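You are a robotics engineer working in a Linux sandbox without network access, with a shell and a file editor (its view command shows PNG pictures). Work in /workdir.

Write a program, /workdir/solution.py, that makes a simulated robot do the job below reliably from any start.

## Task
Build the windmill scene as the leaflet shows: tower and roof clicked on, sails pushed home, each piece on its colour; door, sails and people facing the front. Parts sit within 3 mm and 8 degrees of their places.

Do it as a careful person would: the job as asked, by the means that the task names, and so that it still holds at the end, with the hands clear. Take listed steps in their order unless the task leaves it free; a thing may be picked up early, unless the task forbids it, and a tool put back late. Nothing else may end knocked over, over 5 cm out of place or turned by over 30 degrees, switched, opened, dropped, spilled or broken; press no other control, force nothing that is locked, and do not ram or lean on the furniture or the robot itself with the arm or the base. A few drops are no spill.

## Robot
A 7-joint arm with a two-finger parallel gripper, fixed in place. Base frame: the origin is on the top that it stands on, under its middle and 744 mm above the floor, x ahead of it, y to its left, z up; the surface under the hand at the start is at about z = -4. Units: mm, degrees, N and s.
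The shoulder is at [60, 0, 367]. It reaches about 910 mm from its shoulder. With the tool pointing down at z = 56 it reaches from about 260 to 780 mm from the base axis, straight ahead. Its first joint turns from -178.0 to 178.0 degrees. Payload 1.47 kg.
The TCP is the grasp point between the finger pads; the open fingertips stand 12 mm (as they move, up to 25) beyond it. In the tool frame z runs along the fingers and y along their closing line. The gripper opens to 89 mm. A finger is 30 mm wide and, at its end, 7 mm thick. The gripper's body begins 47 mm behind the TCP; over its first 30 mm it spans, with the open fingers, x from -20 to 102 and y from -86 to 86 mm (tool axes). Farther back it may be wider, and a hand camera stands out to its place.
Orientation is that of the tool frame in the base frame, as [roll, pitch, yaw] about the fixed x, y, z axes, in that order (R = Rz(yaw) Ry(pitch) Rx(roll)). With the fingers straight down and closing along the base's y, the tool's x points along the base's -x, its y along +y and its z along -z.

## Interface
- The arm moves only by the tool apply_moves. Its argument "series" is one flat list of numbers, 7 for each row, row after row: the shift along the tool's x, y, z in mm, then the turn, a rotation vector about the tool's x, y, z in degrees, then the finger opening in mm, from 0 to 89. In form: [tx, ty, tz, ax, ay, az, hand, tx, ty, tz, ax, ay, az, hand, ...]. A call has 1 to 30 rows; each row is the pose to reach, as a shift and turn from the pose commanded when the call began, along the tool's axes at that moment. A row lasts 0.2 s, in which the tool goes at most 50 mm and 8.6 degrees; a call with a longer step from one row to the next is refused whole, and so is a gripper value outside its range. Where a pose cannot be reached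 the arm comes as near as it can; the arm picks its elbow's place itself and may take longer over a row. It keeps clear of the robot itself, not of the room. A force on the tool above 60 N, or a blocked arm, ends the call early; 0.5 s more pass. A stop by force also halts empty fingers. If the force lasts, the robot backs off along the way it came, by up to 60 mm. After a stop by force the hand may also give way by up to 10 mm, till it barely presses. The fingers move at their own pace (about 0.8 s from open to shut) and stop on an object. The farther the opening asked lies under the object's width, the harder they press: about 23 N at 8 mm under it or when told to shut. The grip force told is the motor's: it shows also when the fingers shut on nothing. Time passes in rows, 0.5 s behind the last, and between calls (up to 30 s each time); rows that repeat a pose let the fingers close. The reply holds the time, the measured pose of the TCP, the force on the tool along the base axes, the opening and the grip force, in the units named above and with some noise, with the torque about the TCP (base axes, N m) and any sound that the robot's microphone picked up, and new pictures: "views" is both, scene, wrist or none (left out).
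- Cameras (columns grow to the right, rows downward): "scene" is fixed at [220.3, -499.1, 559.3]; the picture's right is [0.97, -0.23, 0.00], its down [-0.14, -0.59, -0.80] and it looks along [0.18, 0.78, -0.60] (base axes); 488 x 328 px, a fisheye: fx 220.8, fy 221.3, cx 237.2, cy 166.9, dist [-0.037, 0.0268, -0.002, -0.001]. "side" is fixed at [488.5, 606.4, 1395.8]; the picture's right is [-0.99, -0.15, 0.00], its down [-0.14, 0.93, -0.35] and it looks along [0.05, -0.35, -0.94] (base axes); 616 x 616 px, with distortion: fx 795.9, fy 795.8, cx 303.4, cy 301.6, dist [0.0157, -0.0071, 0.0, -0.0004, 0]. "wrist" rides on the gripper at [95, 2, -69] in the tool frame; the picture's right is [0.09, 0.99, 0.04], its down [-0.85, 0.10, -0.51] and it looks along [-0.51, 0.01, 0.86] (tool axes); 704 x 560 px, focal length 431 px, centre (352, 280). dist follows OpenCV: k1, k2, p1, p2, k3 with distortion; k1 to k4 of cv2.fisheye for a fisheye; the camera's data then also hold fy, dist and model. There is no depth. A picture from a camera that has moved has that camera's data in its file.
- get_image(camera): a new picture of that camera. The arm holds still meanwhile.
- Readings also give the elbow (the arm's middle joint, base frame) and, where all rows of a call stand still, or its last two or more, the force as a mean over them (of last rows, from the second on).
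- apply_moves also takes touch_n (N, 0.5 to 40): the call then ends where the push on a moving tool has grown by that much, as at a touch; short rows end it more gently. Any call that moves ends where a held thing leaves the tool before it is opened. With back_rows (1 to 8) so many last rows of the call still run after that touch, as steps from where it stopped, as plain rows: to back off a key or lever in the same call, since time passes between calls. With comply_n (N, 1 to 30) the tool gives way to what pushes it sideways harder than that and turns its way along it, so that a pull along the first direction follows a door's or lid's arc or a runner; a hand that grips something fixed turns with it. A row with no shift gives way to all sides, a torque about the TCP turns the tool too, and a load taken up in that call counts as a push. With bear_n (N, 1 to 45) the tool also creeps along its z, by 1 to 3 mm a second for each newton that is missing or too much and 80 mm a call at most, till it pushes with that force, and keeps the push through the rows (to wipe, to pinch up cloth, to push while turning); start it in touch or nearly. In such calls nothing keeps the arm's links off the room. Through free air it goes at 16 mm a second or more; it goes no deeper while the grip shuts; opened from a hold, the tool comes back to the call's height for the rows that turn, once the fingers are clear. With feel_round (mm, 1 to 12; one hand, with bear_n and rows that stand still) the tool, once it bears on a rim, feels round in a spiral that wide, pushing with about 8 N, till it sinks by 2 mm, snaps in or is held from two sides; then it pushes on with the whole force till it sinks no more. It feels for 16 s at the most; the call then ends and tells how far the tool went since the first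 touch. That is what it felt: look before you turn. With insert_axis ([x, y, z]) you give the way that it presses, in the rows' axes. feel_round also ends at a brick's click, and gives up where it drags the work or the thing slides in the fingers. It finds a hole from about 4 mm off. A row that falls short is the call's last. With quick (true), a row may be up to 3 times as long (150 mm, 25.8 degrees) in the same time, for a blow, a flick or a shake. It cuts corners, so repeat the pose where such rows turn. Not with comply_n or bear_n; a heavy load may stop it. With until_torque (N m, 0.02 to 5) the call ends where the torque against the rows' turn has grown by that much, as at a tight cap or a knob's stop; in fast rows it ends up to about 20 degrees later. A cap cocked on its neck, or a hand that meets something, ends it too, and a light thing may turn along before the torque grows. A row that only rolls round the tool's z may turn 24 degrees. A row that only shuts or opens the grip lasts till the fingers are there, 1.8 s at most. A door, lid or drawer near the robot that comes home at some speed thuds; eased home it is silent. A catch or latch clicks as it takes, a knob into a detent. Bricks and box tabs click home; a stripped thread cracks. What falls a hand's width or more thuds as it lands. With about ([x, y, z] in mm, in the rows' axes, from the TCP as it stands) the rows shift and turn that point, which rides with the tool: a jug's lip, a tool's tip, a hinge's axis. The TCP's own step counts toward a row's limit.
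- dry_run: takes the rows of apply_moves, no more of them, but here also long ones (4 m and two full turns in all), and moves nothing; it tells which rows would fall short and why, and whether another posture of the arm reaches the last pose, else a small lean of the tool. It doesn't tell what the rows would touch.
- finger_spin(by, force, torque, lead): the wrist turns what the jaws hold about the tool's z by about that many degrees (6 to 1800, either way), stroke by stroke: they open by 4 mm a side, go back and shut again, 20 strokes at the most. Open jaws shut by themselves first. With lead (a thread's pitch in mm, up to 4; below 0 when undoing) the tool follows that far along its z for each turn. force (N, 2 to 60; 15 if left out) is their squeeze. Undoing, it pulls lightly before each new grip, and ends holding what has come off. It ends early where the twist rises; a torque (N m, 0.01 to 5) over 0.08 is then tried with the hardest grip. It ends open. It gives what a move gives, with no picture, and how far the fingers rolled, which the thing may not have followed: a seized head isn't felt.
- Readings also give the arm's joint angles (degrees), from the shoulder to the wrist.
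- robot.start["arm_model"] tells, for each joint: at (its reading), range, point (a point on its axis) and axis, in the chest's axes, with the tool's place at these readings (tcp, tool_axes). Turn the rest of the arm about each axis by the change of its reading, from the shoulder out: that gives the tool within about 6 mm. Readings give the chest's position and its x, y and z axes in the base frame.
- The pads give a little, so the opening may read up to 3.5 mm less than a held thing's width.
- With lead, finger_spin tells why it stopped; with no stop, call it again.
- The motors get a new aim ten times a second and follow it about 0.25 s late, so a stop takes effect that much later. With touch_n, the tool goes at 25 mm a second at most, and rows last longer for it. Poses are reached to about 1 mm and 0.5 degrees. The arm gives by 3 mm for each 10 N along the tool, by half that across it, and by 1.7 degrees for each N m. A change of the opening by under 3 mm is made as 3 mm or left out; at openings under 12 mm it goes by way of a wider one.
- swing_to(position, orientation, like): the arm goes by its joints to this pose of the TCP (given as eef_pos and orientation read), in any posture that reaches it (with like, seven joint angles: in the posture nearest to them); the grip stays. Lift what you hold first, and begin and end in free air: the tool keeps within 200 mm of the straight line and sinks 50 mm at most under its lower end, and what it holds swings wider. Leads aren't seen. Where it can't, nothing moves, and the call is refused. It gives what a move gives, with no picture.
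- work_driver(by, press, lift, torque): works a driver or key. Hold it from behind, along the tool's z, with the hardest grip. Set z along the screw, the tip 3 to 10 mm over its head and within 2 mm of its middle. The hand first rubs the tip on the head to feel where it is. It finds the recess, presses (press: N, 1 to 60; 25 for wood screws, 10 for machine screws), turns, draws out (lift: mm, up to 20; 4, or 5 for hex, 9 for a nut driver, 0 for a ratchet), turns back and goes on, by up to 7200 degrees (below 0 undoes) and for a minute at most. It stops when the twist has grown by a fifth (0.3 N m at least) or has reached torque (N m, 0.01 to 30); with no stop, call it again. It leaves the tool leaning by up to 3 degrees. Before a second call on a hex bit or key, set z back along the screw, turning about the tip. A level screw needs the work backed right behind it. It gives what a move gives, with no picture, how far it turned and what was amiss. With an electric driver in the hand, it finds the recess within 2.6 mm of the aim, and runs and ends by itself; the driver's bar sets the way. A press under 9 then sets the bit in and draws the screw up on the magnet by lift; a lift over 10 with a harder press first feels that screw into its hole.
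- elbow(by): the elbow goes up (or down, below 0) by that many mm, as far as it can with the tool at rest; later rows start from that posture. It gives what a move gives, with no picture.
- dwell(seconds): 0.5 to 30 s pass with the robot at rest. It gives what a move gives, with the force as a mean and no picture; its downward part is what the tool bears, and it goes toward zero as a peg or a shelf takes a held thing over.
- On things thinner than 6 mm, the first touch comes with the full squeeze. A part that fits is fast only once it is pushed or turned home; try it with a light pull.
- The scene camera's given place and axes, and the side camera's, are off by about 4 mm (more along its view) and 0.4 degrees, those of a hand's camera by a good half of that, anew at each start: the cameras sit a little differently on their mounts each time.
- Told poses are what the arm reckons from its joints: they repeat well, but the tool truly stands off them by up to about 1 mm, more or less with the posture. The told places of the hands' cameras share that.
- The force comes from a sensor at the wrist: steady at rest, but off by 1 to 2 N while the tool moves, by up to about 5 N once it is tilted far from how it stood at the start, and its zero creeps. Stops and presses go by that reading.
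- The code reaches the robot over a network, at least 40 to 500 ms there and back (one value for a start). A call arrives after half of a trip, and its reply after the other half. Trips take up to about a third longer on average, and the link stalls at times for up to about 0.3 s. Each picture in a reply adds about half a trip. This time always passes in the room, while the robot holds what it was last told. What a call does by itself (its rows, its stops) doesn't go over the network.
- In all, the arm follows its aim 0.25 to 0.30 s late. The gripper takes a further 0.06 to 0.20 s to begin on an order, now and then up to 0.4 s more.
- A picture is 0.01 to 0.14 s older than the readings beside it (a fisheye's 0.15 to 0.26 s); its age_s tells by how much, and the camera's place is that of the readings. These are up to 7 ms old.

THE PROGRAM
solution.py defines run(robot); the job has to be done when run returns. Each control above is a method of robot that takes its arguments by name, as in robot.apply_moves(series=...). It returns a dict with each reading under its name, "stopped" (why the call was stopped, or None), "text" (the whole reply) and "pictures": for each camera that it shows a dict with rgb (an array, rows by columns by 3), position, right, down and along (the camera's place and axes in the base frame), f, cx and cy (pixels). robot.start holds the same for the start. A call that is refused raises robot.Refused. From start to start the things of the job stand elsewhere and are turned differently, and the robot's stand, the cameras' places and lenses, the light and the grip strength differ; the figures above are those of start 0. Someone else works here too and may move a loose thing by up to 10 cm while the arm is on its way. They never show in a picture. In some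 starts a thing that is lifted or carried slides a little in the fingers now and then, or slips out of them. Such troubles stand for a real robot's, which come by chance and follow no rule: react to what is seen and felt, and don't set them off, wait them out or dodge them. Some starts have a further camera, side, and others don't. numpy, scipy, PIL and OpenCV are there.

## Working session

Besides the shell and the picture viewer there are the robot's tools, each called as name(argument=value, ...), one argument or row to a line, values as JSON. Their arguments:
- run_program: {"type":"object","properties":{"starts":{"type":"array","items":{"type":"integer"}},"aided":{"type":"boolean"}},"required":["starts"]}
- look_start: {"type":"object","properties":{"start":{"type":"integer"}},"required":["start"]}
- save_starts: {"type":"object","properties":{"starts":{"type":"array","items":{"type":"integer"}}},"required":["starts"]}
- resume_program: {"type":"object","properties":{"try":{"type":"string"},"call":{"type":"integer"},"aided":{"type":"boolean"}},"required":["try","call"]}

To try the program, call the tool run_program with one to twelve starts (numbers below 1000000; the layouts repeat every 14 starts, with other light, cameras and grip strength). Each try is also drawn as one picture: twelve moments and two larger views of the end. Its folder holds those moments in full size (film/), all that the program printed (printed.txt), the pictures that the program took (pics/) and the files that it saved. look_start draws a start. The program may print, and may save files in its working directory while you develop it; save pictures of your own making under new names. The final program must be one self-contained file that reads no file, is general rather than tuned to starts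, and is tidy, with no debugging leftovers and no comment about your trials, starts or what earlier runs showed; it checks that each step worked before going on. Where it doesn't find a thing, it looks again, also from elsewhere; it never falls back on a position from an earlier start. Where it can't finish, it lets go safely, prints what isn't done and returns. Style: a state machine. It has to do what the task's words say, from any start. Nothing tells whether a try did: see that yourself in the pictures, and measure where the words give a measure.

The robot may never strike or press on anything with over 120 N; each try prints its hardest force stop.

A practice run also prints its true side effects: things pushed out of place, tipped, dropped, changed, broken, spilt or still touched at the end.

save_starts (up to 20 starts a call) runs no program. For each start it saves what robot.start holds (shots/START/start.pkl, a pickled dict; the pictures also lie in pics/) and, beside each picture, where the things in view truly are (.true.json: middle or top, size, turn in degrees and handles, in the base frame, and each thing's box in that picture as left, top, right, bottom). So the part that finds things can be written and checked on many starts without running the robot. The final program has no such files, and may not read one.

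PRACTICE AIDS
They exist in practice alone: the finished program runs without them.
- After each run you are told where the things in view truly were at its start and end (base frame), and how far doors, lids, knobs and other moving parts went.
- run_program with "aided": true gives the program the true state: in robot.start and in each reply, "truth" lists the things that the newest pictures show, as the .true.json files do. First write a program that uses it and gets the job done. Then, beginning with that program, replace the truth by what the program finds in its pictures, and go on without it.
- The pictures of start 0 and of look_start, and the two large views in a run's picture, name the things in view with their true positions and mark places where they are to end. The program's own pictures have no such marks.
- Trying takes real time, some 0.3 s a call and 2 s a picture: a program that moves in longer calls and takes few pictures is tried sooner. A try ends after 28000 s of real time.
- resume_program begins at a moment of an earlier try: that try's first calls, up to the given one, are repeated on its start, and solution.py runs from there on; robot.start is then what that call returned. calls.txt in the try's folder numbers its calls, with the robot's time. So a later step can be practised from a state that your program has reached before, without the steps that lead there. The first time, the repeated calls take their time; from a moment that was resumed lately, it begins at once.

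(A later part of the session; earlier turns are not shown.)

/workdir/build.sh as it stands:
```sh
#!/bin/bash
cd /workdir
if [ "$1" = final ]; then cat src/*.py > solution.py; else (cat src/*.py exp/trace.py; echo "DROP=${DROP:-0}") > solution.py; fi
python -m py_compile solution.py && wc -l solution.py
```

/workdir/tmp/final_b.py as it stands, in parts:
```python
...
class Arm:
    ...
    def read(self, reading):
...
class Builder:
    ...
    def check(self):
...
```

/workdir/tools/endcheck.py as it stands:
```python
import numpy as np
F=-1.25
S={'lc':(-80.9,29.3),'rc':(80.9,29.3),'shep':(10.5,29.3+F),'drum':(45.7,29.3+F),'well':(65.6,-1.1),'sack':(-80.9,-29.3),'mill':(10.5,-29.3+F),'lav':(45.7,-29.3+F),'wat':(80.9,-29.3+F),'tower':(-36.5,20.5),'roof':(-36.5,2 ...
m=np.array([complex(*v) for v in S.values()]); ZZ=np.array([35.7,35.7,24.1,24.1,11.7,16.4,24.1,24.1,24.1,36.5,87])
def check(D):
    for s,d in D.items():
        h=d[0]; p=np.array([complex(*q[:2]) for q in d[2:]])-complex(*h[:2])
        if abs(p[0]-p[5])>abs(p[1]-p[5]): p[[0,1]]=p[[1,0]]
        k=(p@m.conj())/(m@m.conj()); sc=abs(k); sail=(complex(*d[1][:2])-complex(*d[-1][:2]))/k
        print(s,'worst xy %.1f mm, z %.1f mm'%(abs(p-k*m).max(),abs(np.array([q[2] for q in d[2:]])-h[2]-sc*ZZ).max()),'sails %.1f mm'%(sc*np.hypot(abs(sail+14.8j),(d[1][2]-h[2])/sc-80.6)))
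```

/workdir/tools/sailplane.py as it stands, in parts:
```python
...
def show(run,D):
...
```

View /workdir/tmp/last.png

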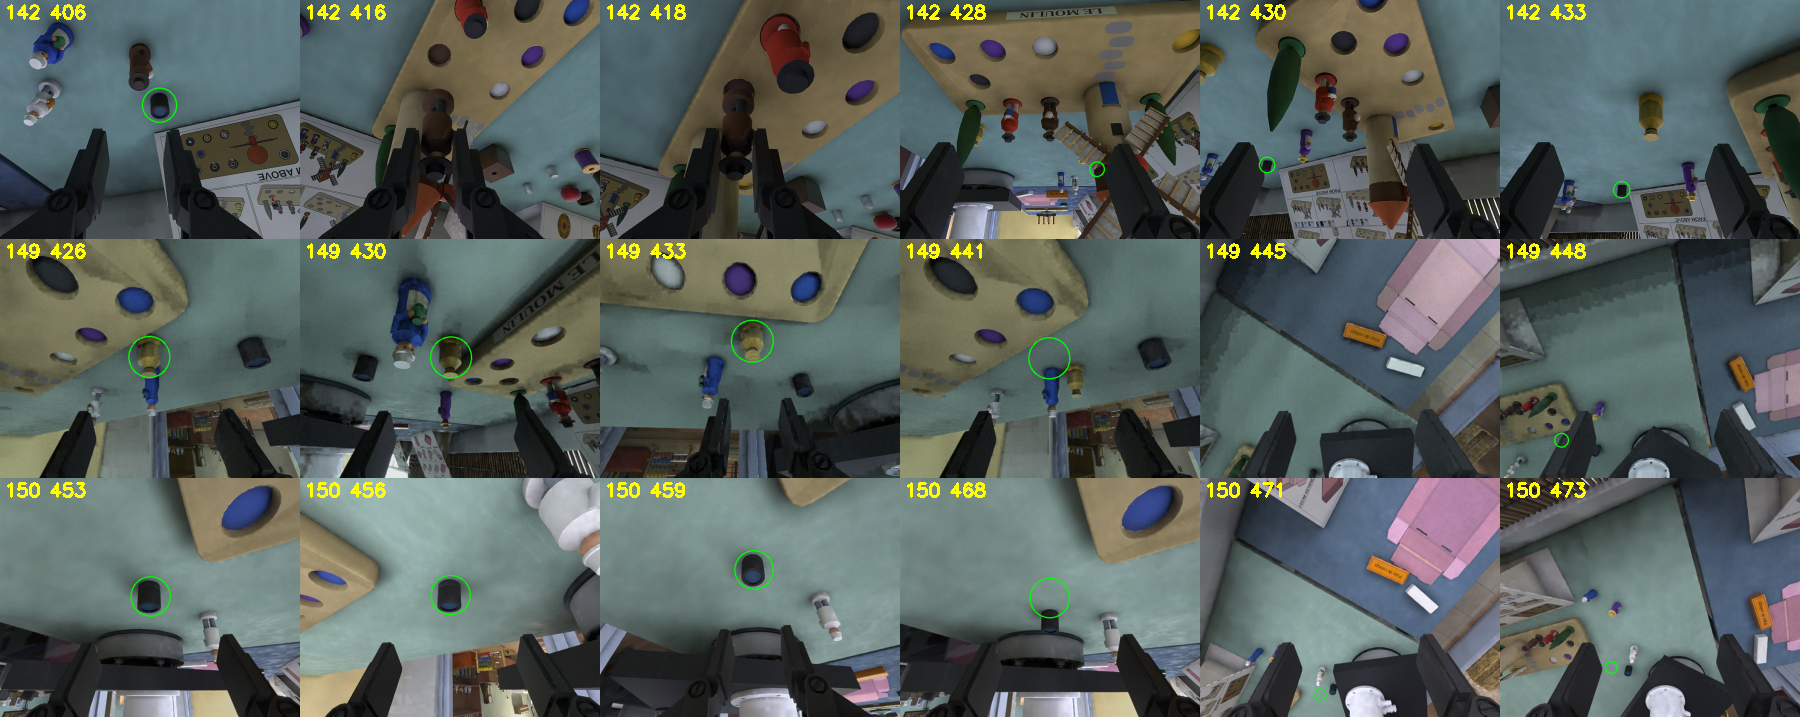

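run_program(
  starts=[152,153,154,155,156,157,158,159,160,161,162,163],
)

```text
start 152: the program ran to its end; ended at 949 s after 617 calls; force stops 0; side effects: none; picture: runs/044_start152/film.png
truly, at the start (base frame, mm): plaster hill middle [359.0, 396.0, 4.0], turned -95.0 degrees; sail cross middle [432.0, 713.0, 35.0], turned -29.0 degrees; clay cypress middle [419.0, 52.0, 47.0], turned -73.0 degrees; clay cypress middle [435.0, 97.0, 47.0], turned -85.0 degrees; brown shepherd figure middle [553.0, 96.0, 27.0], turned -178.0 degrees; red drummer figure middle [294.0, 53.0, 27.0], turned -157.0 degrees; clay well middle [377.0, -21.0, 7.0], turned -29.0 degrees; clay sack middle [359.0, 139.0, 15.0], turned -128.0 degrees; white miller figure middle [257.0, 24.0, 27.0], turned -127.0 degrees; purple lavender seller figure middle [406.0, 191.0, 27.0], turned -159.0 degrees; blue water carrier figure middle [470.0, 362.0, 27.0], turned 96.0 degrees; mill tower middle [179.0, 386.0, 19.0], turned 27.0 degrees; mill roof middle [194.0, 497.0, 26.0], turned -38.0 degrees; quince bar middle [293.0, -351.0, 11.0], turned -55.0 degrees
truly, at the end (base frame, mm): plaster hill middle [359.0, 396.0, 4.0], turned -95.0 degrees; sail cross middle [375.0, 456.0, 138.0], turned 83.0 degrees; clay cypress middle [421.0, 527.0, 63.0], turned 7.0 degrees; clay cypress middle [396.0, 258.0, 63.0], turned -96.0 degrees; brown shepherd figure middle [404.0, 374.0, 44.0], turned -93.0 degrees; red drummer figure middle [399.0, 315.0, 44.0], turned -94.0 degrees; clay well middle [348.0, 287.0, 23.0], turned 141.0 degrees; clay sack middle [324.0, 536.0, 31.0], turned 7.0 degrees; white miller figure middle [308.0, 384.0, 44.0], turned -94.0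 degrees; purple lavender seller figure middle [302.0, 325.0, 44.0], turned -94.0 degrees; blue water carrier figure middle [297.0, 267.0, 44.0], turned -95.0 degrees; mill tower middle [399.0, 454.0, 65.0], turned -95.0 degrees; mill roof middle [399.0, 454.0, 149.0], turned -96.0 degrees
seat: the hill is no longer where it was
The scene is built.

start 153: the program ran to its end; ended at 939 s after 548 calls; force stops 0; side effects: none; picture: runs/044_start153/film.png
truly, at the start (base frame, mm): plaster hill middle [310.0, 337.0, 6.0], turned -91.0 degrees; sail cross middle [392.0, 656.0, 32.0], turned -179.0 degrees; clay cypress middle [338.0, 29.0, 53.0], turned -65.0 degrees; clay cypress middle [478.0, 54.0, 53.0], turned -54.0 degrees; brown shepherd figure middle [262.0, -82.0, 32.0], turned 27.0 degrees; red drummer figure middle [413.0, 98.0, 32.0], turned 15.0 degrees; clay well middle [441.0, 287.0, 9.0], turned -30.0 degrees; clay sack middle [309.0, -62.0, 18.0], turned -3.0 degrees; white miller figure middle [182.0, 40.0, 32.0], turned 138.0 degrees; purple lavender seller figure middle [464.0, -25.0, 32.0], turned -74.0 degrees; blue water carrier figure middle [395.0, -43.0, 32.0], turned 121.0 degrees; mill tower middle [98.0, 421.0, 23.0], turned 113.0 degrees; mill roof middle [221.0, 576.0, 30.0], turned -6.0 degrees; sail holder middle [342.0, 586.0, 18.0], turned -76.0 degrees; steel thimble middle [326.0, 765.0, 4.0], turned -56.0 degrees
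truly, at the end (base frame, mm): plaster hill middle [310.0, 337.0, 6.0], turned -91.0 degrees; sail cross middle [321.0, 404.0, 153.0], turned -134.0 degrees; clay cypress middle [362.0, 189.0, 71.0], turned -103.0 degrees; clay cypress middle [366.0, 484.0, 71.0], turned 85.0 degrees; brown shepherd figure middle [362.0, 317.0, 50.0], turned -90.0 degrees; red drummer figure middle [361.0, 254.0, 50.0], turned -90.0 degrees; clay well middle [307.0, 217.0, 27.0], turned 159.0 degrees; clay sack middle [258.0, 485.0, 36.0], turned -177.0 degrees; white miller figure middle [255.0, 319.0, 50.0], turned -92.0 degrees; purple lavender seller figure middle [253.0, 254.0, 50.0], turned -92.0 degrees; blue water carrier figure middle [253.0, 191.0, 50.0], turned -90.0 degrees; mill tower middle [348.0, 403.0, 73.0], turned -89.0 degrees; mill roof middle [348.0, 403.0, 165.0], turned -92.0 degrees
The scene is built.

start 154: the program ran to its end; ended at 1442 s after 789 calls; force stops 0; side effects: none; picture: runs/044_start154/film.png
truly, at the start (base frame, mm): plaster hill middle [598.0, 98.0, 9.0], turned -137.0 degrees; sail cross middle [844.0, 283.0, 44.0], turned 41.0 degrees; clay cypress middle [428.0, -306.0, 57.0], turned -134.0 degrees; clay cypress middle [387.0, -175.0, 57.0], turned -144.0 degrees; brown shepherd figure middle [601.0, -93.0, 35.0], turned 136.0 degrees; red drummer figure middle [171.0, -75.0, 35.0], turned -166.0 degrees; clay well middle [402.0, 190.0, 13.0], turned 133.0 degrees; clay sack middle [432.0, -157.0, 21.0], turned 162.0 degrees; white miller figure middle [444.0, -77.0, 35.0], turned -90.0 degrees; purple lavender seller figure middle [504.0, 199.0, 35.0], turned 127.0 degrees; blue water carrier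 figure middle [450.0, 278.0, 35.0], turned 103.0 degrees; mill tower middle [573.0, 319.0, 27.0], turned -135.0 degrees; mill roof middle [507.0, 424.0, 34.0], turned 27.0 degrees
truly, at the end (base frame, mm): plaster hill middle [598.0, 98.0, 9.0], turned -137.0 degrees; sail cross middle [654.0, 137.0, 158.0], turned 44.0 degrees; clay cypress middle [745.0, 161.0, 75.0], turned -107.0 degrees; clay cypress middle [527.0, -43.0, 75.0], turned -126.0 degrees; brown shepherd figure middle [620.0, 46.0, 54.0], turned -137.0 degrees; red drummer figure middle [573.0, 1.0, 54.0], turned -136.0 degrees; clay well middle [509.0, 16.0, 31.0], turned -42.0 degrees; clay sack middle [671.0, 240.0, 40.0], turned 2.0 degrees; white miller figure middle [545.0, 125.0, 54.0], turned -137.0 degrees; purple lavender seller figure middle [499.0, 80.0, 54.0], turned -136.0 degrees; blue water carrier figure middle [451.0, 36.0, 54.0], turned -135.0 degrees; mill tower middle [673.0, 117.0, 77.0], turned -137.0 degrees; mill roof middle [673.0, 117.0, 170.0], turned -136.0 degrees
seat: the sail cross does not go in
pick: the part slipped from the fingers
The scene is built.

start 155: the program ran to its end; ended at 850 s after 534 calls; force stops 0; side effects: none; picture: runs/044_start155/film.png
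truly, at the start (base frame, mm): plaster hill middle [381.0, 226.0, 6.0], turned -23.0 degrees; sail cross middle [855.0, 177.0, 28.0], turned -26.0 degrees; clay cypress middle [208.0, -233.0, 47.0], turned -119.0 degrees; clay cypress middle [219.0, 62.0, 47.0], turned -137.0 degrees; brown shepherd figure middle [524.0, 44.0, 28.0], turned -129.0 degrees; red drummer figure middle [243.0, -127.0, 28.0], turned -108.0 degrees; clay well middle [393.0, -145.0, 9.0], turned -161.0 degrees; clay sack middle [197.0, -74.0, 16.0], turned -126.0 degrees; white miller figure middle [483.0, -289.0, 28.0], turned 166.0 degrees; purple lavender seller figure middle [302.0, -137.0, 28.0], turned 111.0 degrees; blue water carrier figure middle [296.0, 53.0, 28.0], turned -48.0 degrees; mill tower middle [567.0, 352.0, 21.0], turned -171.0 degrees; mill roof middle [544.0, 502.0, 27.0], turned -94.0 degrees; leaflet middle [655.0, -91.0, 131.0], turned -137.0 degrees
truly, at the end (base frame, mm): plaster hill middle [383.0, 230.0, 6.0], turned -24.0 degrees; sail cross middle [333.0, 261.0, 134.0], turned 155.0 degrees; clay cypress middle [519.0, 219.0, 63.0], turned -86.0 degrees; clay cypress middle [285.0, 324.0, 63.0], turned -23.0 degrees; brown shepherd figure middle [417.0, 263.0, 44.0], turned -24.0 degrees; red drummer figure middle [468.0, 240.0, 44.0], turned -24.0 degrees; clay well middle [477.0, 185.0, 25.0], turned -34.0 degrees; clay sack middle [247.0, 240.0, 32.0], turned 18.0 degrees; white miller figure middle [378.0, 179.0, 44.0], turned -25.0 degrees; purple lavender seller figure middle [430.0, 156.0, 44.0], turned -25.0 degrees; blue water carrier figure middle [479.0, 133.0, 44.0], turned -24.0 degrees; mill tower middle [344.0, 283.0, 64.0], turned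 -24.0 degrees; mill roof middle [344.0, 283.0, 144.0], turned -25.0 degrees
The scene is built.

start 156: the program ran to its end; ended at 1171 s after 634 calls; force stops 0; side effects: none; picture: runs/044_start156/film.png
truly, at the start (base frame, mm): plaster hill middle [549.0, -267.0, 5.0], turned 93.0 degrees; sail cross middle [732.0, -418.0, 35.0], turned -107.0 degrees; clay cypress middle [180.0, -331.0, 46.0], turned 178.0 degrees; clay cypress middle [105.0, -252.0, 46.0], turned -139.0 degrees; brown shepherd figure middle [122.0, -336.0, 27.0], turned 43.0 degrees; red drummer figure middle [-11.0, -493.0, 27.0], turned 27.0 degrees; clay well middle [128.0, -407.0, 8.0], turned -1.0 degrees; clay sack middle [394.0, -107.0, 15.0], turned 28.0 degrees; white miller figure middle [-4.0, -348.0, 27.0], turned 78.0 degrees; purple lavender seller figure middle [358.0, -320.0, 27.0], turned 98.0 degrees; blue water carrier figure middle [48.0, -292.0, 27.0], turned 103.0 degrees; mill tower middle [733.0, -253.0, 20.0], turned 83.0 degrees; mill roof middle [724.0, -65.0, 26.0], turned -118.0 degrees; leaflet middle [328.0, -562.0, 132.0], turned -178.0 degrees
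truly, at the end (base frame, mm): plaster hill middle [549.0, -267.0, 5.0], turned 93.0 degrees; sail cross middle [543.0, -327.0, 134.0], turned -89.0 degrees; clay cypress middle [496.0, -140.0, 62.0], turned -145.0 degrees; clay cypress middle [509.0, -399.0, 62.0], turned 47.0 degrees; brown shepherd figure middle [503.0, -253.0, 43.0], turned 93.0 degrees; red drummer figure middle [500.0, -197.0, 43.0], turned 94.0 degrees; clay well middle [546.0, -162.0, 24.0], turned -167.0 degrees; clay sack middle [602.0, -395.0, 31.0], turned 6.0 degrees; white miller figure middle [597.0, -248.0, 43.0], turned 93.0 degrees; purple lavender seller figure middle [594.0, -192.0, 43.0], turned 93.0 degrees; blue water carrier figure middle [591.0, -135.0, 43.0], turned 93.0 degrees; mill tower middle [519.0, -327.0, 64.0], turned 93.0 degrees; mill roof middle [519.0, -327.0, 144.0], turned 91.0 degrees
pick: the part slipped from the fingers
inspect: the sack is no longer where it was
The scene is built.

start 157: the program ran to its end; ended at 1319 s after 781 calls; force stops 0; side effects: none; picture: runs/044_start157/film.png
truly, at the start (base frame, mm): plaster hill middle [564.0, 73.0, 4.0], turned -143.0 degrees; sail cross middle [798.0, 271.0, 24.0], turned 104.0 degrees; clay cypress middle [377.0, -133.0, 51.0], turned -142.0 degrees; clay cypress middle [510.0, -290.0, 51.0], turned -100.0 degrees; brown shepherd figure middle [299.0, -256.0, 29.0], turned 165.0 degrees; red drummer figure middle [362.0, -259.0, 29.0], turned -161.0 degrees; clay well middle [425.0, -123.0, 7.0], turned -56.0 degrees; clay sack middle [509.0, -133.0, 16.0], turned -34.0 degrees; white miller figure middle [312.0, 46.0, 29.0], turned -95.0 degrees; purple lavender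 seller figure middle [258.0, -168.0, 29.0], turned -92.0 degrees; blue water carrier figure middle [212.0, -6.0, 29.0], turned 57.0 degrees; mill tower middle [499.0, 270.0, 21.0], turned 16.0 degrees; mill roof middle [677.0, 380.0, 28.0], turned 82.0 degrees
truly, at the end (base frame, mm): plaster hill middle [561.0, 72.0, 4.0], turned -144.0 degrees; sail cross middle [619.0, 102.0, 150.0], turned -94.0 degrees; clay cypress middle [710.0, 115.0, 69.0], turned -151.0 degrees; clay cypress middle [474.0, -58.0, 69.0], turned 18.0 degrees; brown shepherd figure middle [575.0, 19.0, 47.0], turned -144.0 degrees; red drummer figure middle [525.0, -18.0, 47.0], turned -144.0 degrees; clay well middle [463.0, 4.0, 25.0], turned 150.0 degrees; clay sack middle [648.0, 200.0, 34.0], turned -130.0 degrees; white miller figure middle [513.0, 104.0, 47.0], turned -144.0 degrees; purple lavender seller figure middle [461.0, 67.0, 47.0], turned -146.0 degrees; blue water carrier figure middle [410.0, 29.0, 47.0], turned -144.0 degrees; mill tower middle [635.0, 80.0, 70.0], turned -144.0 degrees; mill roof middle [635.0, 80.0, 161.0], turned -144.0 degrees
inspect: the roof is no longer where it was
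The scene is built.

start 158: the program ran to its end; ended at 1050 s after 584 calls; force stops 0; side effects: none; picture: runs/044_start158/film.png
truly, at the start (base frame, mm): plaster hill middle [454.0, 29.0, 3.0], turned -130.0 degrees; sail cross middle [694.0, 244.0, 38.0], turned -152.0 degrees; clay cypress middle [215.0, -56.0, 51.0], turned -169.0 degrees; clay cypress middle [330.0, -245.0, 51.0], turned -113.0 degrees; brown shepherd figure middle [323.0, -189.0, 29.0], turned 114.0 degrees; red drummer figure middle [213.0, -208.0, 29.0], turned 40.0 degrees; clay well middle [230.0, -253.0, 7.0], turned -91.0 degrees; clay sack middle [190.0, -351.0, 15.0], turned -109.0 degrees; white miller figure middle [407.0, -208.0, 29.0], turned -160.0 degrees; purple lavender seller figure middle [289.0, -273.0, 29.0], turned 145.0 degrees; blue water carrier figure middle [327.0, 149.0, 29.0], turned 67.0 degrees; mill tower middle [382.0, 242.0, 21.0], turned -71.0 degrees; mill roof middle [593.0, 456.0, 28.0], turned -139.0 degrees; leaflet middle [635.0, -142.0, 120.0], turned -129.0 degrees
truly, at the end (base frame, mm): plaster hill middle [454.0, 29.0, 3.0], turned -130.0 degrees; sail cross middle [505.0, 73.0, 152.0], turned 51.0 degrees; clay cypress middle [591.0, 109.0, 69.0], turned -127.0 degrees; clay cypress middle [401.0, -120.0, 69.0], turned 46.0 degrees; brown shepherd figure middle [482.0, -19.0, 48.0], turned -131.0 degrees; red drummer figure middle [441.0, -69.0, 48.0], turned -134.0 degrees; clay well middle [375.0, -62.0, 25.0], turned 92.0 degrees; clay sack middle [507.0, 178.0, 34.0], turned 39.0 degrees; white miller figure middle [398.0, 50.0, 48.0], turned -130.0 degrees; purple lavender seller figure middle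 [357.0, 1.0, 48.0], turned -129.0 degrees; blue water carrier figure middle [317.0, -50.0, 48.0], turned -130.0 degrees; mill tower middle [526.0, 56.0, 71.0], turned -130.0 degrees; mill roof middle [526.0, 56.0, 164.0], turned -129.0 degrees
seat: the part slipped from the fingers
The scene is built.

start 159: the program ran to its end; ended at 847 s after 557 calls; force stops 0; side effects: none; picture: runs/044_start159/film.png
truly, at the start (base frame, mm): plaster hill middle [502.0, 255.0, 6.0], turned 133.0 degrees; sail cross middle [805.0, 324.0, 36.0], turned -85.0 degrees; clay cypress middle [396.0, -95.0, 47.0], turned -152.0 degrees; clay cypress middle [271.0, 53.0, 47.0], turned -159.0 degrees; brown shepherd figure middle [460.0, 69.0, 29.0], turned 58.0 degrees; red drummer figure middle [227.0, -211.0, 29.0], turned -115.0 degrees; clay well middle [246.0, -28.0, 9.0], turned 166.0 degrees; clay sack middle [391.0, -160.0, 17.0], turned 1.0 degrees; white miller figure middle [331.0, -59.0, 29.0], turned -68.0 degrees; purple lavender seller figure middle [554.0, -1.0, 29.0], turned 130.0 degrees; blue water carrier figure middle [368.0, 133.0, 29.0], turned 175.0 degrees; mill tower middle [603.0, 404.0, 21.0], turned -162.0 degrees; mill roof middle [699.0, 536.0, 27.0], turned -90.0 degrees
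truly, at the end (base frame, mm): plaster hill middle [503.0, 255.0, 6.0], turned 133.0 degrees; sail cross middle [536.0, 207.0, 134.0], turned -18.0 degrees; clay cypress middle [556.0, 129.0, 63.0], turned 134.0 degrees; clay cypress middle [381.0, 317.0, 63.0], turned -150.0 degrees; brown shepherd figure middle [459.0, 236.0, 45.0], turned 132.0 degrees; red drummer figure middle [420.0, 277.0, 45.0], turned 133.0 degrees; clay well middle [433.0, 332.0, 25.0], turned -141.0 degrees; clay sack middle [624.0, 193.0, 32.0], turned 102.0 degrees; white miller figure middle [527.0, 300.0, 45.0], turned 134.0 degrees; purple lavender seller figure middle [489.0, 341.0, 45.0], turned 133.0 degrees; blue water carrier figure middle [451.0, 381.0, 45.0], turned 132.0 degrees; mill tower middle [518.0, 191.0, 65.0], turned 133.0 degrees; mill roof middle [518.0, 191.0, 145.0], turned 133.0 degrees
inspect: the well is no longer where it was
The scene is built.

start 160: the program ran to its end; ended at 901 s after 563 calls; force stops 0; side effects: none; picture: runs/044_start160/film.png
truly, at the start (base frame, mm): plaster hill middle [210.0, 363.0, 9.0], turned 173.0 degrees; sail cross middle [511.0, 649.0, 42.0], turned 157.0 degrees; clay cypress middle [444.0, -18.0, 54.0], turned -70.0 degrees; clay cypress middle [441.0, 77.0, 54.0], turned -100.0 degrees; brown shepherd figure middle [364.0, 46.0, 34.0], turned -21.0 degrees; red drummer figure middle [420.0, 135.0, 34.0], turned -164.0 degrees; clay well middle [468.0, 293.0, 12.0], turned 142.0 degrees; clay sack middle [190.0, 20.0, 20.0], turned 109.0 degrees; white miller figure middle [304.0, 170.0, 34.0], turned -107.0 degrees; purple lavender seller figure middle [267.0, -104.0, 34.0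], turned 85.0 degrees; blue water carrier figure middle [441.0, 231.0, 34.0], turned 17.0 degrees; mill tower middle [150.0, 581.0, 25.0], turned 130.0 degrees; mill roof middle [350.0, 649.0, 32.0], turned -45.0 degrees; leaflet middle [613.0, 328.0, 127.0], turned -94.0 degrees
truly, at the end (base frame, mm): plaster hill middle [210.0, 363.0, 9.0], turned 173.0 degrees; sail cross middle [270.0, 345.0, 150.0], turned -85.0 degrees; clay cypress middle [344.0, 294.0, 72.0], turned -134.0 degrees; clay cypress middle [64.0, 331.0, 72.0], turned 24.0 degrees; brown shepherd figure middle [185.0, 317.0, 51.0], turned 173.0 degrees; red drummer figure middle [125.0, 324.0, 51.0], turned 173.0 degrees; clay well middle [96.0, 380.0, 30.0], turned 133.0 degrees; clay sack middle [357.0, 395.0, 38.0], turned -165.0 degrees; white miller figure middle [198.0, 418.0, 51.0], turned 172.0 degrees; purple lavender seller figure middle [138.0, 427.0, 51.0], turned 173.0 degrees; blue water carrier figure middle [76.0, 435.0, 51.0], turned 171.0 degrees; mill tower middle [268.0, 320.0, 73.0], turned 172.0 degrees; mill roof middle [268.0, 320.0, 161.0], turned 174.0 degrees
seat: the part slipped from the fingers
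The scene is built.

start 161: the program ran to its end; ended at 1045 s after 629 calls; force stops 0; side effects: none; picture: runs/044_start161/film.png
truly, at the start (base frame, mm): plaster hill middle [187.0, 452.0, 6.0], turned -2.0 degrees; sail cross middle [404.0, 659.0, 40.0], turned 68.0 degrees; clay cypress middle [202.0, 277.0, 53.0], turned -107.0 degrees; clay cypress middle [438.0, 20.0, 53.0], turned -117.0 degrees; brown shepherd figure middle [231.0, 49.0, 32.0], turned 175.0 degrees; red drummer figure middle [342.0, 57.0, 32.0], turned 6.0 degrees; clay well middle [368.0, 270.0, 9.0], turned -53.0 degrees; clay sack middle [251.0, -55.0, 18.0], turned 152.0 degrees; white miller figure middle [435.0, 256.0, 32.0], turned 170.0 degrees; purple lavender seller figure middle [344.0, 217.0, 32.0], turned -110.0 degrees; blue water carrier figure middle [110.0, 253.0, 32.0], turned -106.0 degrees; mill tower middle [218.0, 717.0, 23.0], turned 179.0 degrees; mill roof middle [191.0, 609.0, 30.0], turned -26.0 degrees; leaflet middle [584.0, 312.0, 135.0], turned -94.0 degrees
truly, at the end (base frame, mm): plaster hill middle [187.0, 452.0, 6.0], turned -2.0 degrees; sail cross middle [119.0, 464.0, 155.0], turned 22.0 degrees; clay cypress middle [40.0, 511.0, 72.0], turned -62.0 degrees; clay cypress middle [339.0, 501.0, 72.0], turned -90.0 degrees; brown shepherd figure middle [209.0, 503.0, 50.0], turned -2.0 degrees; red drummer figure middle [274.0, 502.0, 50.0], turned -1.0 degrees; clay well middle [309.0, 445.0, 27.0], turned 120.0 degrees; clay sack middle [36.0, 402.0, 36.0], turned 127.0 degrees; white miller figure middle [205.0, 395.0, 50.0], turned -2.0 degrees; purple lavender seller figure middle [270.0, 393.0, 50.0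], turned -2.0 degrees; blue water carrier figure middle [335.0, 391.0, 50.0], turned -2.0 degrees; mill tower middle [121.0, 492.0, 73.0], turned -2.0 degrees; mill roof middle [121.0, 492.0, 167.0], turned -5.0 degrees
The scene is built.

start 162: the program ran to its end; ended at 930 s after 550 calls; force stops 0; side effects: none; picture: runs/044_start162/film.png
truly, at the start (base frame, mm): plaster hill middle [373.0, 332.0, 6.0], turned -92.0 degrees; sail cross middle [516.0, 602.0, 24.0], turned -179.0 degrees; clay cypress middle [266.0, 62.0, 48.0], turned -113.0 degrees; clay cypress middle [209.0, 156.0, 48.0], turned -123.0 degrees; brown shepherd figure middle [355.0, -32.0, 29.0], turned 176.0 degrees; red drummer figure middle [402.0, -120.0, 29.0], turned 78.0 degrees; clay well middle [282.0, -135.0, 9.0], turned 113.0 degrees; clay sack middle [414.0, 19.0, 17.0], turned -80.0 degrees; white miller figure middle [428.0, 102.0, 29.0], turned 28.0 degrees; purple lavender seller figure middle [294.0, -73.0, 29.0], turned -132.0 degrees; blue water carrier figure middle [359.0, 91.0, 29.0], turned -132.0 degrees; mill tower middle [330.0, 614.0, 21.0], turned -7.0 degrees; mill roof middle [201.0, 314.0, 28.0], turned 5.0 degrees; sail holder middle [452.0, 574.0, 17.0], turned -128.0 degrees; red cotton reel middle [295.0, 770.0, 17.0], turned -76.0 degrees
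truly, at the end (base frame, mm): plaster hill middle [373.0, 332.0, 6.0], turned -92.0 degrees; sail cross middle [384.0, 392.0, 139.0], turned 131.0 degrees; clay cypress middle [425.0, 464.0, 65.0], turned -47.0 degrees; clay cypress middle [417.0, 198.0, 65.0], turned -105.0 degrees; brown shepherd figure middle [419.0, 313.0, 46.0], turned -92.0 degrees; red drummer figure middle [417.0, 255.0, 46.0], turned -92.0 degrees; clay well middle [367.0, 223.0, 25.0], turned -48.0 degrees; clay sack middle [328.0, 468.0, 33.0], turned 111.0 degrees; white miller figure middle [322.0, 316.0, 46.0], turned -91.0 degrees; purple lavender seller figure middle [321.0, 259.0, 46.0], turned -92.0 degrees; blue water carrier figure middle [319.0, 201.0, 46.0], turned -91.0 degrees; mill tower middle [408.0, 391.0, 66.0], turned -93.0 degrees; mill roof middle [408.0, 391.0, 150.0], turned -91.0 degrees
The scene is built.

start 163: the program ran to its end; ended at 958 s after 596 calls; force stops 0; side effects: none; picture: runs/044_start163/film.png
truly, at the start (base frame, mm): plaster hill middle [486.0, 142.0, 4.0], turned -129.0 degrees; sail cross middle [708.0, 319.0, 36.0], turned -131.0 degrees; clay cypress middle [364.0, -151.0, 48.0], turned -115.0 degrees; clay cypress middle [434.0, -291.0, 48.0], turned -123.0 degrees; brown shepherd figure middle [478.0, -103.0, 28.0], turned -54.0 degrees; red drummer figure middle [299.0, 276.0, 28.0], turned -119.0 degrees; clay well middle [210.0, 119.0, 7.0], turned 48.0 degrees; clay sack middle [336.0, 138.0, 15.0], turned 158.0 degrees; white miller figure middle [418.0, 329.0, 28.0], turned 94.0 degrees; purple lavender seller figure middle [293.0, -44.0, 28.0], turned -81.0 degrees; blue water carrier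 figure middle [320.0, 214.0, 28.0], turned 130.0 degrees; mill tower middle [452.0, 429.0, 20.0], turned 175.0 degrees; mill roof middle [589.0, 353.0, 27.0], turned -34.0 degrees
truly, at the end (base frame, mm): plaster hill middle [486.0, 140.0, 4.0], turned -129.0 degrees; sail cross middle [533.0, 183.0, 144.0], turned 52.0 degrees; clay cypress middle [613.0, 219.0, 66.0], turned -118.0 degrees; clay cypress middle [438.0, 0.0, 66.0], turned -131.0 degrees; brown shepherd figure middle [512.0, 96.0, 45.0], turned -129.0 degrees; red drummer figure middle [475.0, 49.0, 45.0], turned -130.0 degrees; clay well middle [413.0, 52.0, 24.0], turned 153.0 degrees; clay sack middle [534.0, 282.0, 32.0], turned -40.0 degrees; white miller figure middle [433.0, 159.0, 45.0], turned -129.0 degrees; purple lavender seller figure middle [395.0, 112.0, 45.0], turned -128.0 degrees; blue water carrier figure middle [357.0, 64.0, 45.0], turned -128.0 degrees; mill tower middle [553.0, 167.0, 67.0], turned -129.0 degrees; mill roof middle [553.0, 167.0, 155.0], turned -128.0 degrees
The scene is built.
```

```bash
cd /workdir
python - <<'E'
import sys; sys.path.insert(0,'tools')
from endcheck import check
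from sailplane import show
D={
152:[(359,396,4,-95),(375,456,138),(421,527,63),(396,258,63),(404,374,44),(399,315,44),(348,287,23),(324,536,31),(308,384,44),(302,325,44),(297,267,44),(399,454,65),(399,454,149)],
153:[(310,337,6,-91),(321,404,153),(362,189,71),(366,484,71),(362,317,50),(361,254,50),(307,217,27),(258,485,36),(255,319,50),(253,254,50),(253,191,50),(348,403,73),(348,403,165)],
154:[(598,98,9,-137),(654,137,158),(745,161,75),(527,-43,75),(620,46,54),(573,1,54),(509,16,31),(671,240,40),(545,125,54),(499,80,54),(451,36,54),(673,117,77),(673,117,170)],
155:[(383,230,6,-24),(333,261,134),(519,219,63),(285,324,63),(417,263,44),(468,240,44),(477,185,25),(247,240,32),(378,179,44),(430,156,44),(479,133,44),(344,283,64),(344,283,144)],
156:[(549,-267,5,93),(543,-327,134),(496,-140,62),(509,-399,62),(503,-253,43),(500,-197,43),(546,-162,24),(602,-395,31),(597,-248,43),(594,-192,43),(591,-135,43),(519,-327,64),(519,-327,144)],
157:[(561,72,4,-144),(619,102,150),(710,115,69),(474,-58,69),(575,19,47),(525,-18,47),(463,4,25),(648,200,34),(513,104,47),(461,67,47),(410,29,47),(635,80,70),(635,80,161)],
158:[(454,29,3,-130),(505,73,152),(591,109,69),(401,-120,69),(482,-19,48),(441,-69,48),(375,-62,25),(507,178,34),(398,50,48),(357,1,48),(317,-50,48),(526,56,71),(526,56,164)],
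159:[(503,255,6,133),(536,207,134),(556,129,63),(381,317,63),(459,236,45),(420,277,45),(433,332,25),(624,193,32),(527,300,45),(489,341,45),(451,381,45),(518,191,65),(518,191,145)],
160:[(210,363,9,173),(270,345,150),(344,294,72),(64,331,72),(185,317,51),(125,324,51),(96,380,30),(357,395,38),(198,418,51),(138,427,51),(76,435,51),(268,320,73),(268,320,161)],
161:[(187,452,6,-2),(119,464,155),(40,511,72),(339,501,72),(209,503,50),(274,502,50),(309,445,27),(36,402,36),(205,395,50),(270,393,50),(335,391,50),(121,492,73),(121,492,167)],
162:[(373,332,6,-92),(384,392,139),(425,464,65),(417,198,65),(419,313,46),(417,255,46),(367,223,25),(328,468,33),(322,316,46),(321,259,46),(319,201,46),(408,391,66),(408,391,150)],
163:[(486,140,4,-129),(533,183,144),(613,219,66),(438,0,66),(512,96,45),(475,49,45),(413,52,24),(534,282,32),(433,159,45),(395,112,45),(357,64,45),(553,167,67),(553,167,155)],
}
check(D); show('044',{s:(d[0][3],d[1]) for s,d in D.items()})
E
cmp solution.py tmp/final_b.py && cmp solution.py runs/044_start163/solution.py && echo same; grep -n "print(" solution.py; grep -n -i -E "#.*(trial|start [0-9]|run [0-9]|debug|todo)" solution.py
python - <<'E'
import re,ast
s=open('/workdir/solution.py').read(); t=ast.parse(s)
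names={n.name for n in ast.walk(t) if isinstance(n,(ast.FunctionDef,ast.ClassDef))}|{n.id for b in t.body if isinstance(b,ast.Assign) for tg in b.targets for n in ast.walk(tg) if isinstance(n,ast.Name)}
print('named once:',sorted(n for n in names if len(re.findall(r'\b%s\b'%n,s))<2))
E
```

```text
152 worst xy 1.7 mm, z 0.6 mm sails 0.9 mm
153 worst xy 1.1 mm, z 0.5 mm sails 0.7 mm
154 worst xy 1.6 mm, z 0.7 mm sails 0.2 mm
155 worst xy 1.2 mm, z 0.5 mm sails 1.5 mm
156 worst xy 1.0 mm, z 0.6 mm sails 1.2 mm
157 worst xy 1.5 mm, z 0.6 mm sails 0.5 mm
158 worst xy 1.1 mm, z 1.1 mm sails 0.9 mm
159 worst xy 1.3 mm, z 1.2 mm sails 0.9 mm
160 worst xy 1.0 mm, z 0.6 mm sails 1.5 mm
161 worst xy 1.2 mm, z 0.7 mm sails 1.3 mm
162 worst xy 1.4 mm, z 0.6 mm sails 0.5 mm
163 worst xy 1.3 mm, z 0.7 mm sails 0.4 mm
same
1777:                print(f"{state.name.lower()}: {setback}")
2229:            print(f"finish: {setback}")
2231:        print(f"Not done: {', '.join(undone)}." if undone else "The scene is built.")
named once: ['check', 'choose', 'inspect', 'park', 'recover', 'review', 'trim']
```

View /workdir/tmp/last.png

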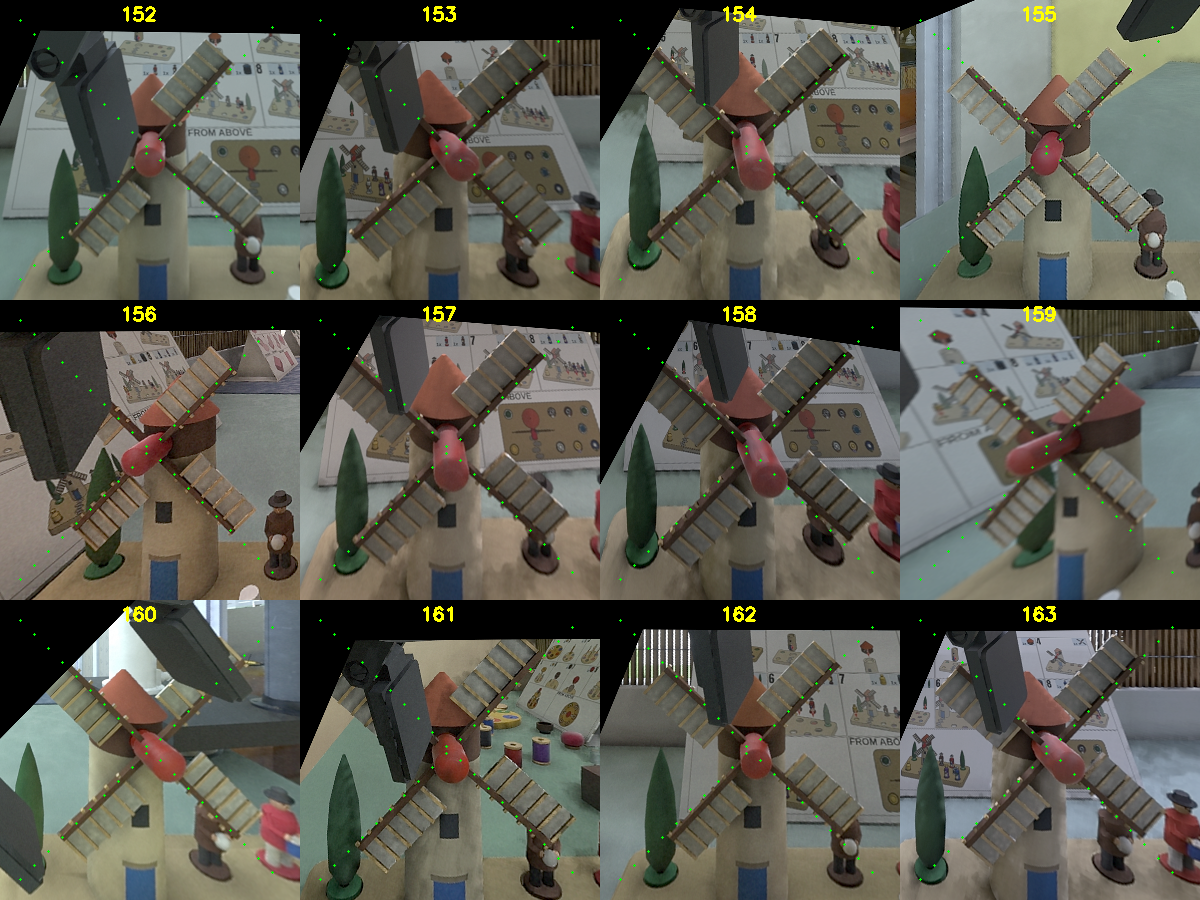

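```bash
cd /workdir; ./build.sh
```

```text
2344 solution.py
```

run_program(
  starts=[140,154,126,152],
  aided=true,
)

```text
start 140: the program ran to its end; ended at 1153 s after 560 calls; force stops 0; side effects: none; picture: runs/045_start140/film.png
truly, at the start (base frame, mm): plaster hill middle [598.0, 98.0, 9.0], turned -137.0 degrees; sail cross middle [844.0, 283.0, 44.0], turned 41.0 degrees; clay cypress middle [428.0, -306.0, 57.0], turned -134.0 degrees; clay cypress middle [387.0, -175.0, 57.0], turned -144.0 degrees; brown shepherd figure middle [601.0, -93.0, 35.0], turned 136.0 degrees; red drummer figure middle [171.0, -75.0, 35.0], turned -166.0 degrees; clay well middle [402.0, 190.0, 13.0], turned 133.0 degrees; clay sack middle [432.0, -157.0, 21.0], turned 162.0 degrees; white miller figure middle [444.0, -77.0, 35.0], turned -90.0 degrees; purple lavender seller figure middle [504.0, 199.0, 35.0], turned 127.0 degrees; blue water carrier figure middle [450.0, 278.0, 35.0], turned 103.0 degrees; mill tower middle [573.0, 319.0, 27.0], turned -135.0 degrees; mill roof middle [507.0, 424.0, 34.0], turned 27.0 degrees; leaflet middle [759.0, -130.0, 136.0], turned -138.0 degrees
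truly, at the end (base frame, mm): plaster hill middle [599.0, 98.0, 9.0], turned -137.0 degrees; sail cross middle [654.0, 136.0, 158.0], turned -135.0 degrees; clay cypress middle [527.0, -44.0, 75.0], turned -12.0 degrees; clay cypress middle [744.0, 161.0, 75.0], turned -153.0 degrees; brown shepherd figure middle [620.0, 46.0, 54.0], turned -137.0 degrees; red drummer figure middle [574.0, 2.0, 54.0], turned -137.0 degrees; clay well middle [509.0, 16.0, 31.0], turned -86.0 degrees; clay sack middle [670.0, 240.0, 40.0], turned -1.0 degrees; white miller figure middle [545.0, 125.0, 54.0], turned -136.0 degrees; purple lavender seller figure middle [499.0, 81.0, 54.0], turned -137.0 degrees; blue water carrier figure middle [452.0, 36.0, 54.0], turned -137.0 degrees; mill tower middle [673.0, 117.0, 77.0], turned -137.0 degrees; mill roof middle [673.0, 117.0, 170.0], turned -136.0 degrees

start 154: the program ran to its end; ended at 1145 s after 630 calls; force stops 0; side effects: none; picture: runs/045_start154/film.png
truly, at the start (base frame, mm): plaster hill middle [598.0, 98.0, 9.0], turned -137.0 degrees; sail cross middle [844.0, 283.0, 44.0], turned 41.0 degrees; clay cypress middle [428.0, -306.0, 57.0], turned -134.0 degrees; clay cypress middle [387.0, -175.0, 57.0], turned -144.0 degrees; brown shepherd figure middle [601.0, -93.0, 35.0], turned 136.0 degrees; red drummer figure middle [171.0, -75.0, 35.0], turned -166.0 degrees; clay well middle [402.0, 190.0, 13.0], turned 133.0 degrees; clay sack middle [432.0, -157.0, 21.0], turned 162.0 degrees; white miller figure middle [444.0, -77.0, 35.0], turned -90.0 degrees; purple lavender seller figure middle [504.0, 199.0, 35.0], turned 127.0 degrees; blue water carrier figure middle [450.0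, 278.0, 35.0], turned 103.0 degrees; mill tower middle [573.0, 319.0, 27.0], turned -135.0 degrees; mill roof middle [507.0, 424.0, 34.0], turned 27.0 degrees
truly, at the end (base frame, mm): plaster hill middle [598.0, 98.0, 9.0], turned -137.0 degrees; sail cross middle [654.0, 137.0, 158.0], turned -137.0 degrees; clay cypress middle [745.0, 161.0, 75.0], turned -98.0 degrees; clay cypress middle [527.0, -44.0, 75.0], turned -155.0 degrees; brown shepherd figure middle [621.0, 46.0, 54.0], turned -137.0 degrees; red drummer figure middle [574.0, 2.0, 54.0], turned -136.0 degrees; clay well middle [509.0, 16.0, 31.0], turned -176.0 degrees; clay sack middle [670.0, 240.0, 40.0], turned 8.0 degrees; white miller figure middle [546.0, 125.0, 54.0], turned -137.0 degrees; purple lavender seller figure middle [498.0, 80.0, 54.0], turned -137.0 degrees; blue water carrier figure middle [451.0, 35.0, 54.0], turned -137.0 degrees; mill tower middle [673.0, 117.0, 77.0], turned -137.0 degrees; mill roof middle [673.0, 117.0, 170.0], turned -137.0 degrees

start 126: the program ran to its end; ended at 968 s after 588 calls; force stops 0; side effects: none; picture: runs/045_start126/film.png
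truly, at the start (base frame, mm): plaster hill middle [598.0, 98.0, 9.0], turned -137.0 degrees; sail cross middle [843.0, 283.0, 44.0], turned 41.0 degrees; clay cypress middle [428.0, -306.0, 57.0], turned -134.0 degrees; clay cypress middle [387.0, -174.0, 57.0], turned -144.0 degrees; brown shepherd figure middle [601.0, -93.0, 35.0], turned 136.0 degrees; red drummer figure middle [171.0, -75.0, 35.0], turned -166.0 degrees; clay well middle [402.0, 190.0, 13.0], turned 133.0 degrees; clay sack middle [433.0, -157.0, 21.0], turned 162.0 degrees; white miller figure middle [444.0, -76.0, 35.0], turned -90.0 degrees; purple lavender seller figure middle [503.0, 199.0, 35.0], turned 127.0 degrees; blue water carrier figure middle [450.0, 278.0, 35.0], turned 103.0 degrees; mill tower middle [572.0, 319.0, 27.0], turned -135.0 degrees; mill roof middle [507.0, 424.0, 34.0], turned 27.0 degrees
truly, at the end (base frame, mm): plaster hill middle [599.0, 98.0, 9.0], turned -137.0 degrees; sail cross middle [654.0, 136.0, 158.0], turned -136.0 degrees; clay cypress middle [744.0, 162.0, 75.0], turned -96.0 degrees; clay cypress middle [528.0, -43.0, 75.0], turned -143.0 degrees; brown shepherd figure middle [621.0, 47.0, 54.0], turned -137.0 degrees; red drummer figure middle [574.0, 3.0, 54.0], turned -135.0 degrees; clay well middle [509.0, 16.0, 31.0], turned -44.0 degrees; clay sack middle [670.0, 240.0, 40.0], turned -18.0 degrees; white miller figure middle [546.0, 125.0, 54.0], turned -137.0 degrees; purple lavender seller figure middle [499.0, 81.0, 54.0], turned -136.0 degrees; blue water carrier figure middle [452.0, 36.0, 54.0], turned -137.0 degrees; mill tower middle [673.0, 117.0, 77.0], turned -136.0 degrees; mill roof middle [673.0, 117.0, 170.0], turned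 -136.0 degrees

start 152: the program ran to its end; ended at 934 s after 598 calls; force stops 0; side effects: none; picture: runs/045_start152/film.png
truly, at the start (base frame, mm): plaster hill middle [359.0, 396.0, 4.0], turned -95.0 degrees; sail cross middle [432.0, 713.0, 35.0], turned -29.0 degrees; clay cypress middle [419.0, 52.0, 47.0], turned -73.0 degrees; clay cypress middle [435.0, 97.0, 47.0], turned -85.0 degrees; brown shepherd figure middle [553.0, 96.0, 27.0], turned -178.0 degrees; red drummer figure middle [294.0, 53.0, 27.0], turned -157.0 degrees; clay well middle [377.0, -21.0, 7.0], turned -29.0 degrees; clay sack middle [359.0, 139.0, 15.0], turned -128.0 degrees; white miller figure middle [257.0, 24.0, 27.0], turned -127.0 degrees; purple lavender seller figure middle [406.0, 191.0, 27.0], turned -159.0 degrees; blue water carrier figure middle [470.0, 362.0, 27.0], turned 96.0 degrees; mill tower middle [179.0, 386.0, 19.0], turned 27.0 degrees; mill roof middle [194.0, 497.0, 26.0], turned -38.0 degrees; quince bar middle [293.0, -351.0, 11.0], turned -55.0 degrees
truly, at the end (base frame, mm): plaster hill middle [359.0, 397.0, 4.0], turned -95.0 degrees; sail cross middle [375.0, 457.0, 138.0], turned 84.0 degrees; clay cypress middle [421.0, 527.0, 63.0], turned 6.0 degrees; clay cypress middle [395.0, 257.0, 63.0], turned -96.0 degrees; brown shepherd figure middle [404.0, 374.0, 44.0], turned -94.0 degrees; red drummer figure middle [399.0, 316.0, 44.0], turned -94.0 degrees; clay well middle [347.0, 288.0, 23.0], turned 141.0 degrees; clay sack middle [324.0, 536.0, 31.0], turned 94.0 degrees; white miller figure middle [307.0, 384.0, 44.0], turned -96.0 degrees; purple lavender seller figure middle [302.0, 325.0, 44.0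], turned -95.0 degrees; blue water carrier figure middle [297.0, 267.0, 44.0], turned -94.0 degrees; mill tower middle [399.0, 454.0, 65.0], turned -95.0 degrees; mill roof middle [399.0, 454.0, 149.0], turned -96.0 degrees
```

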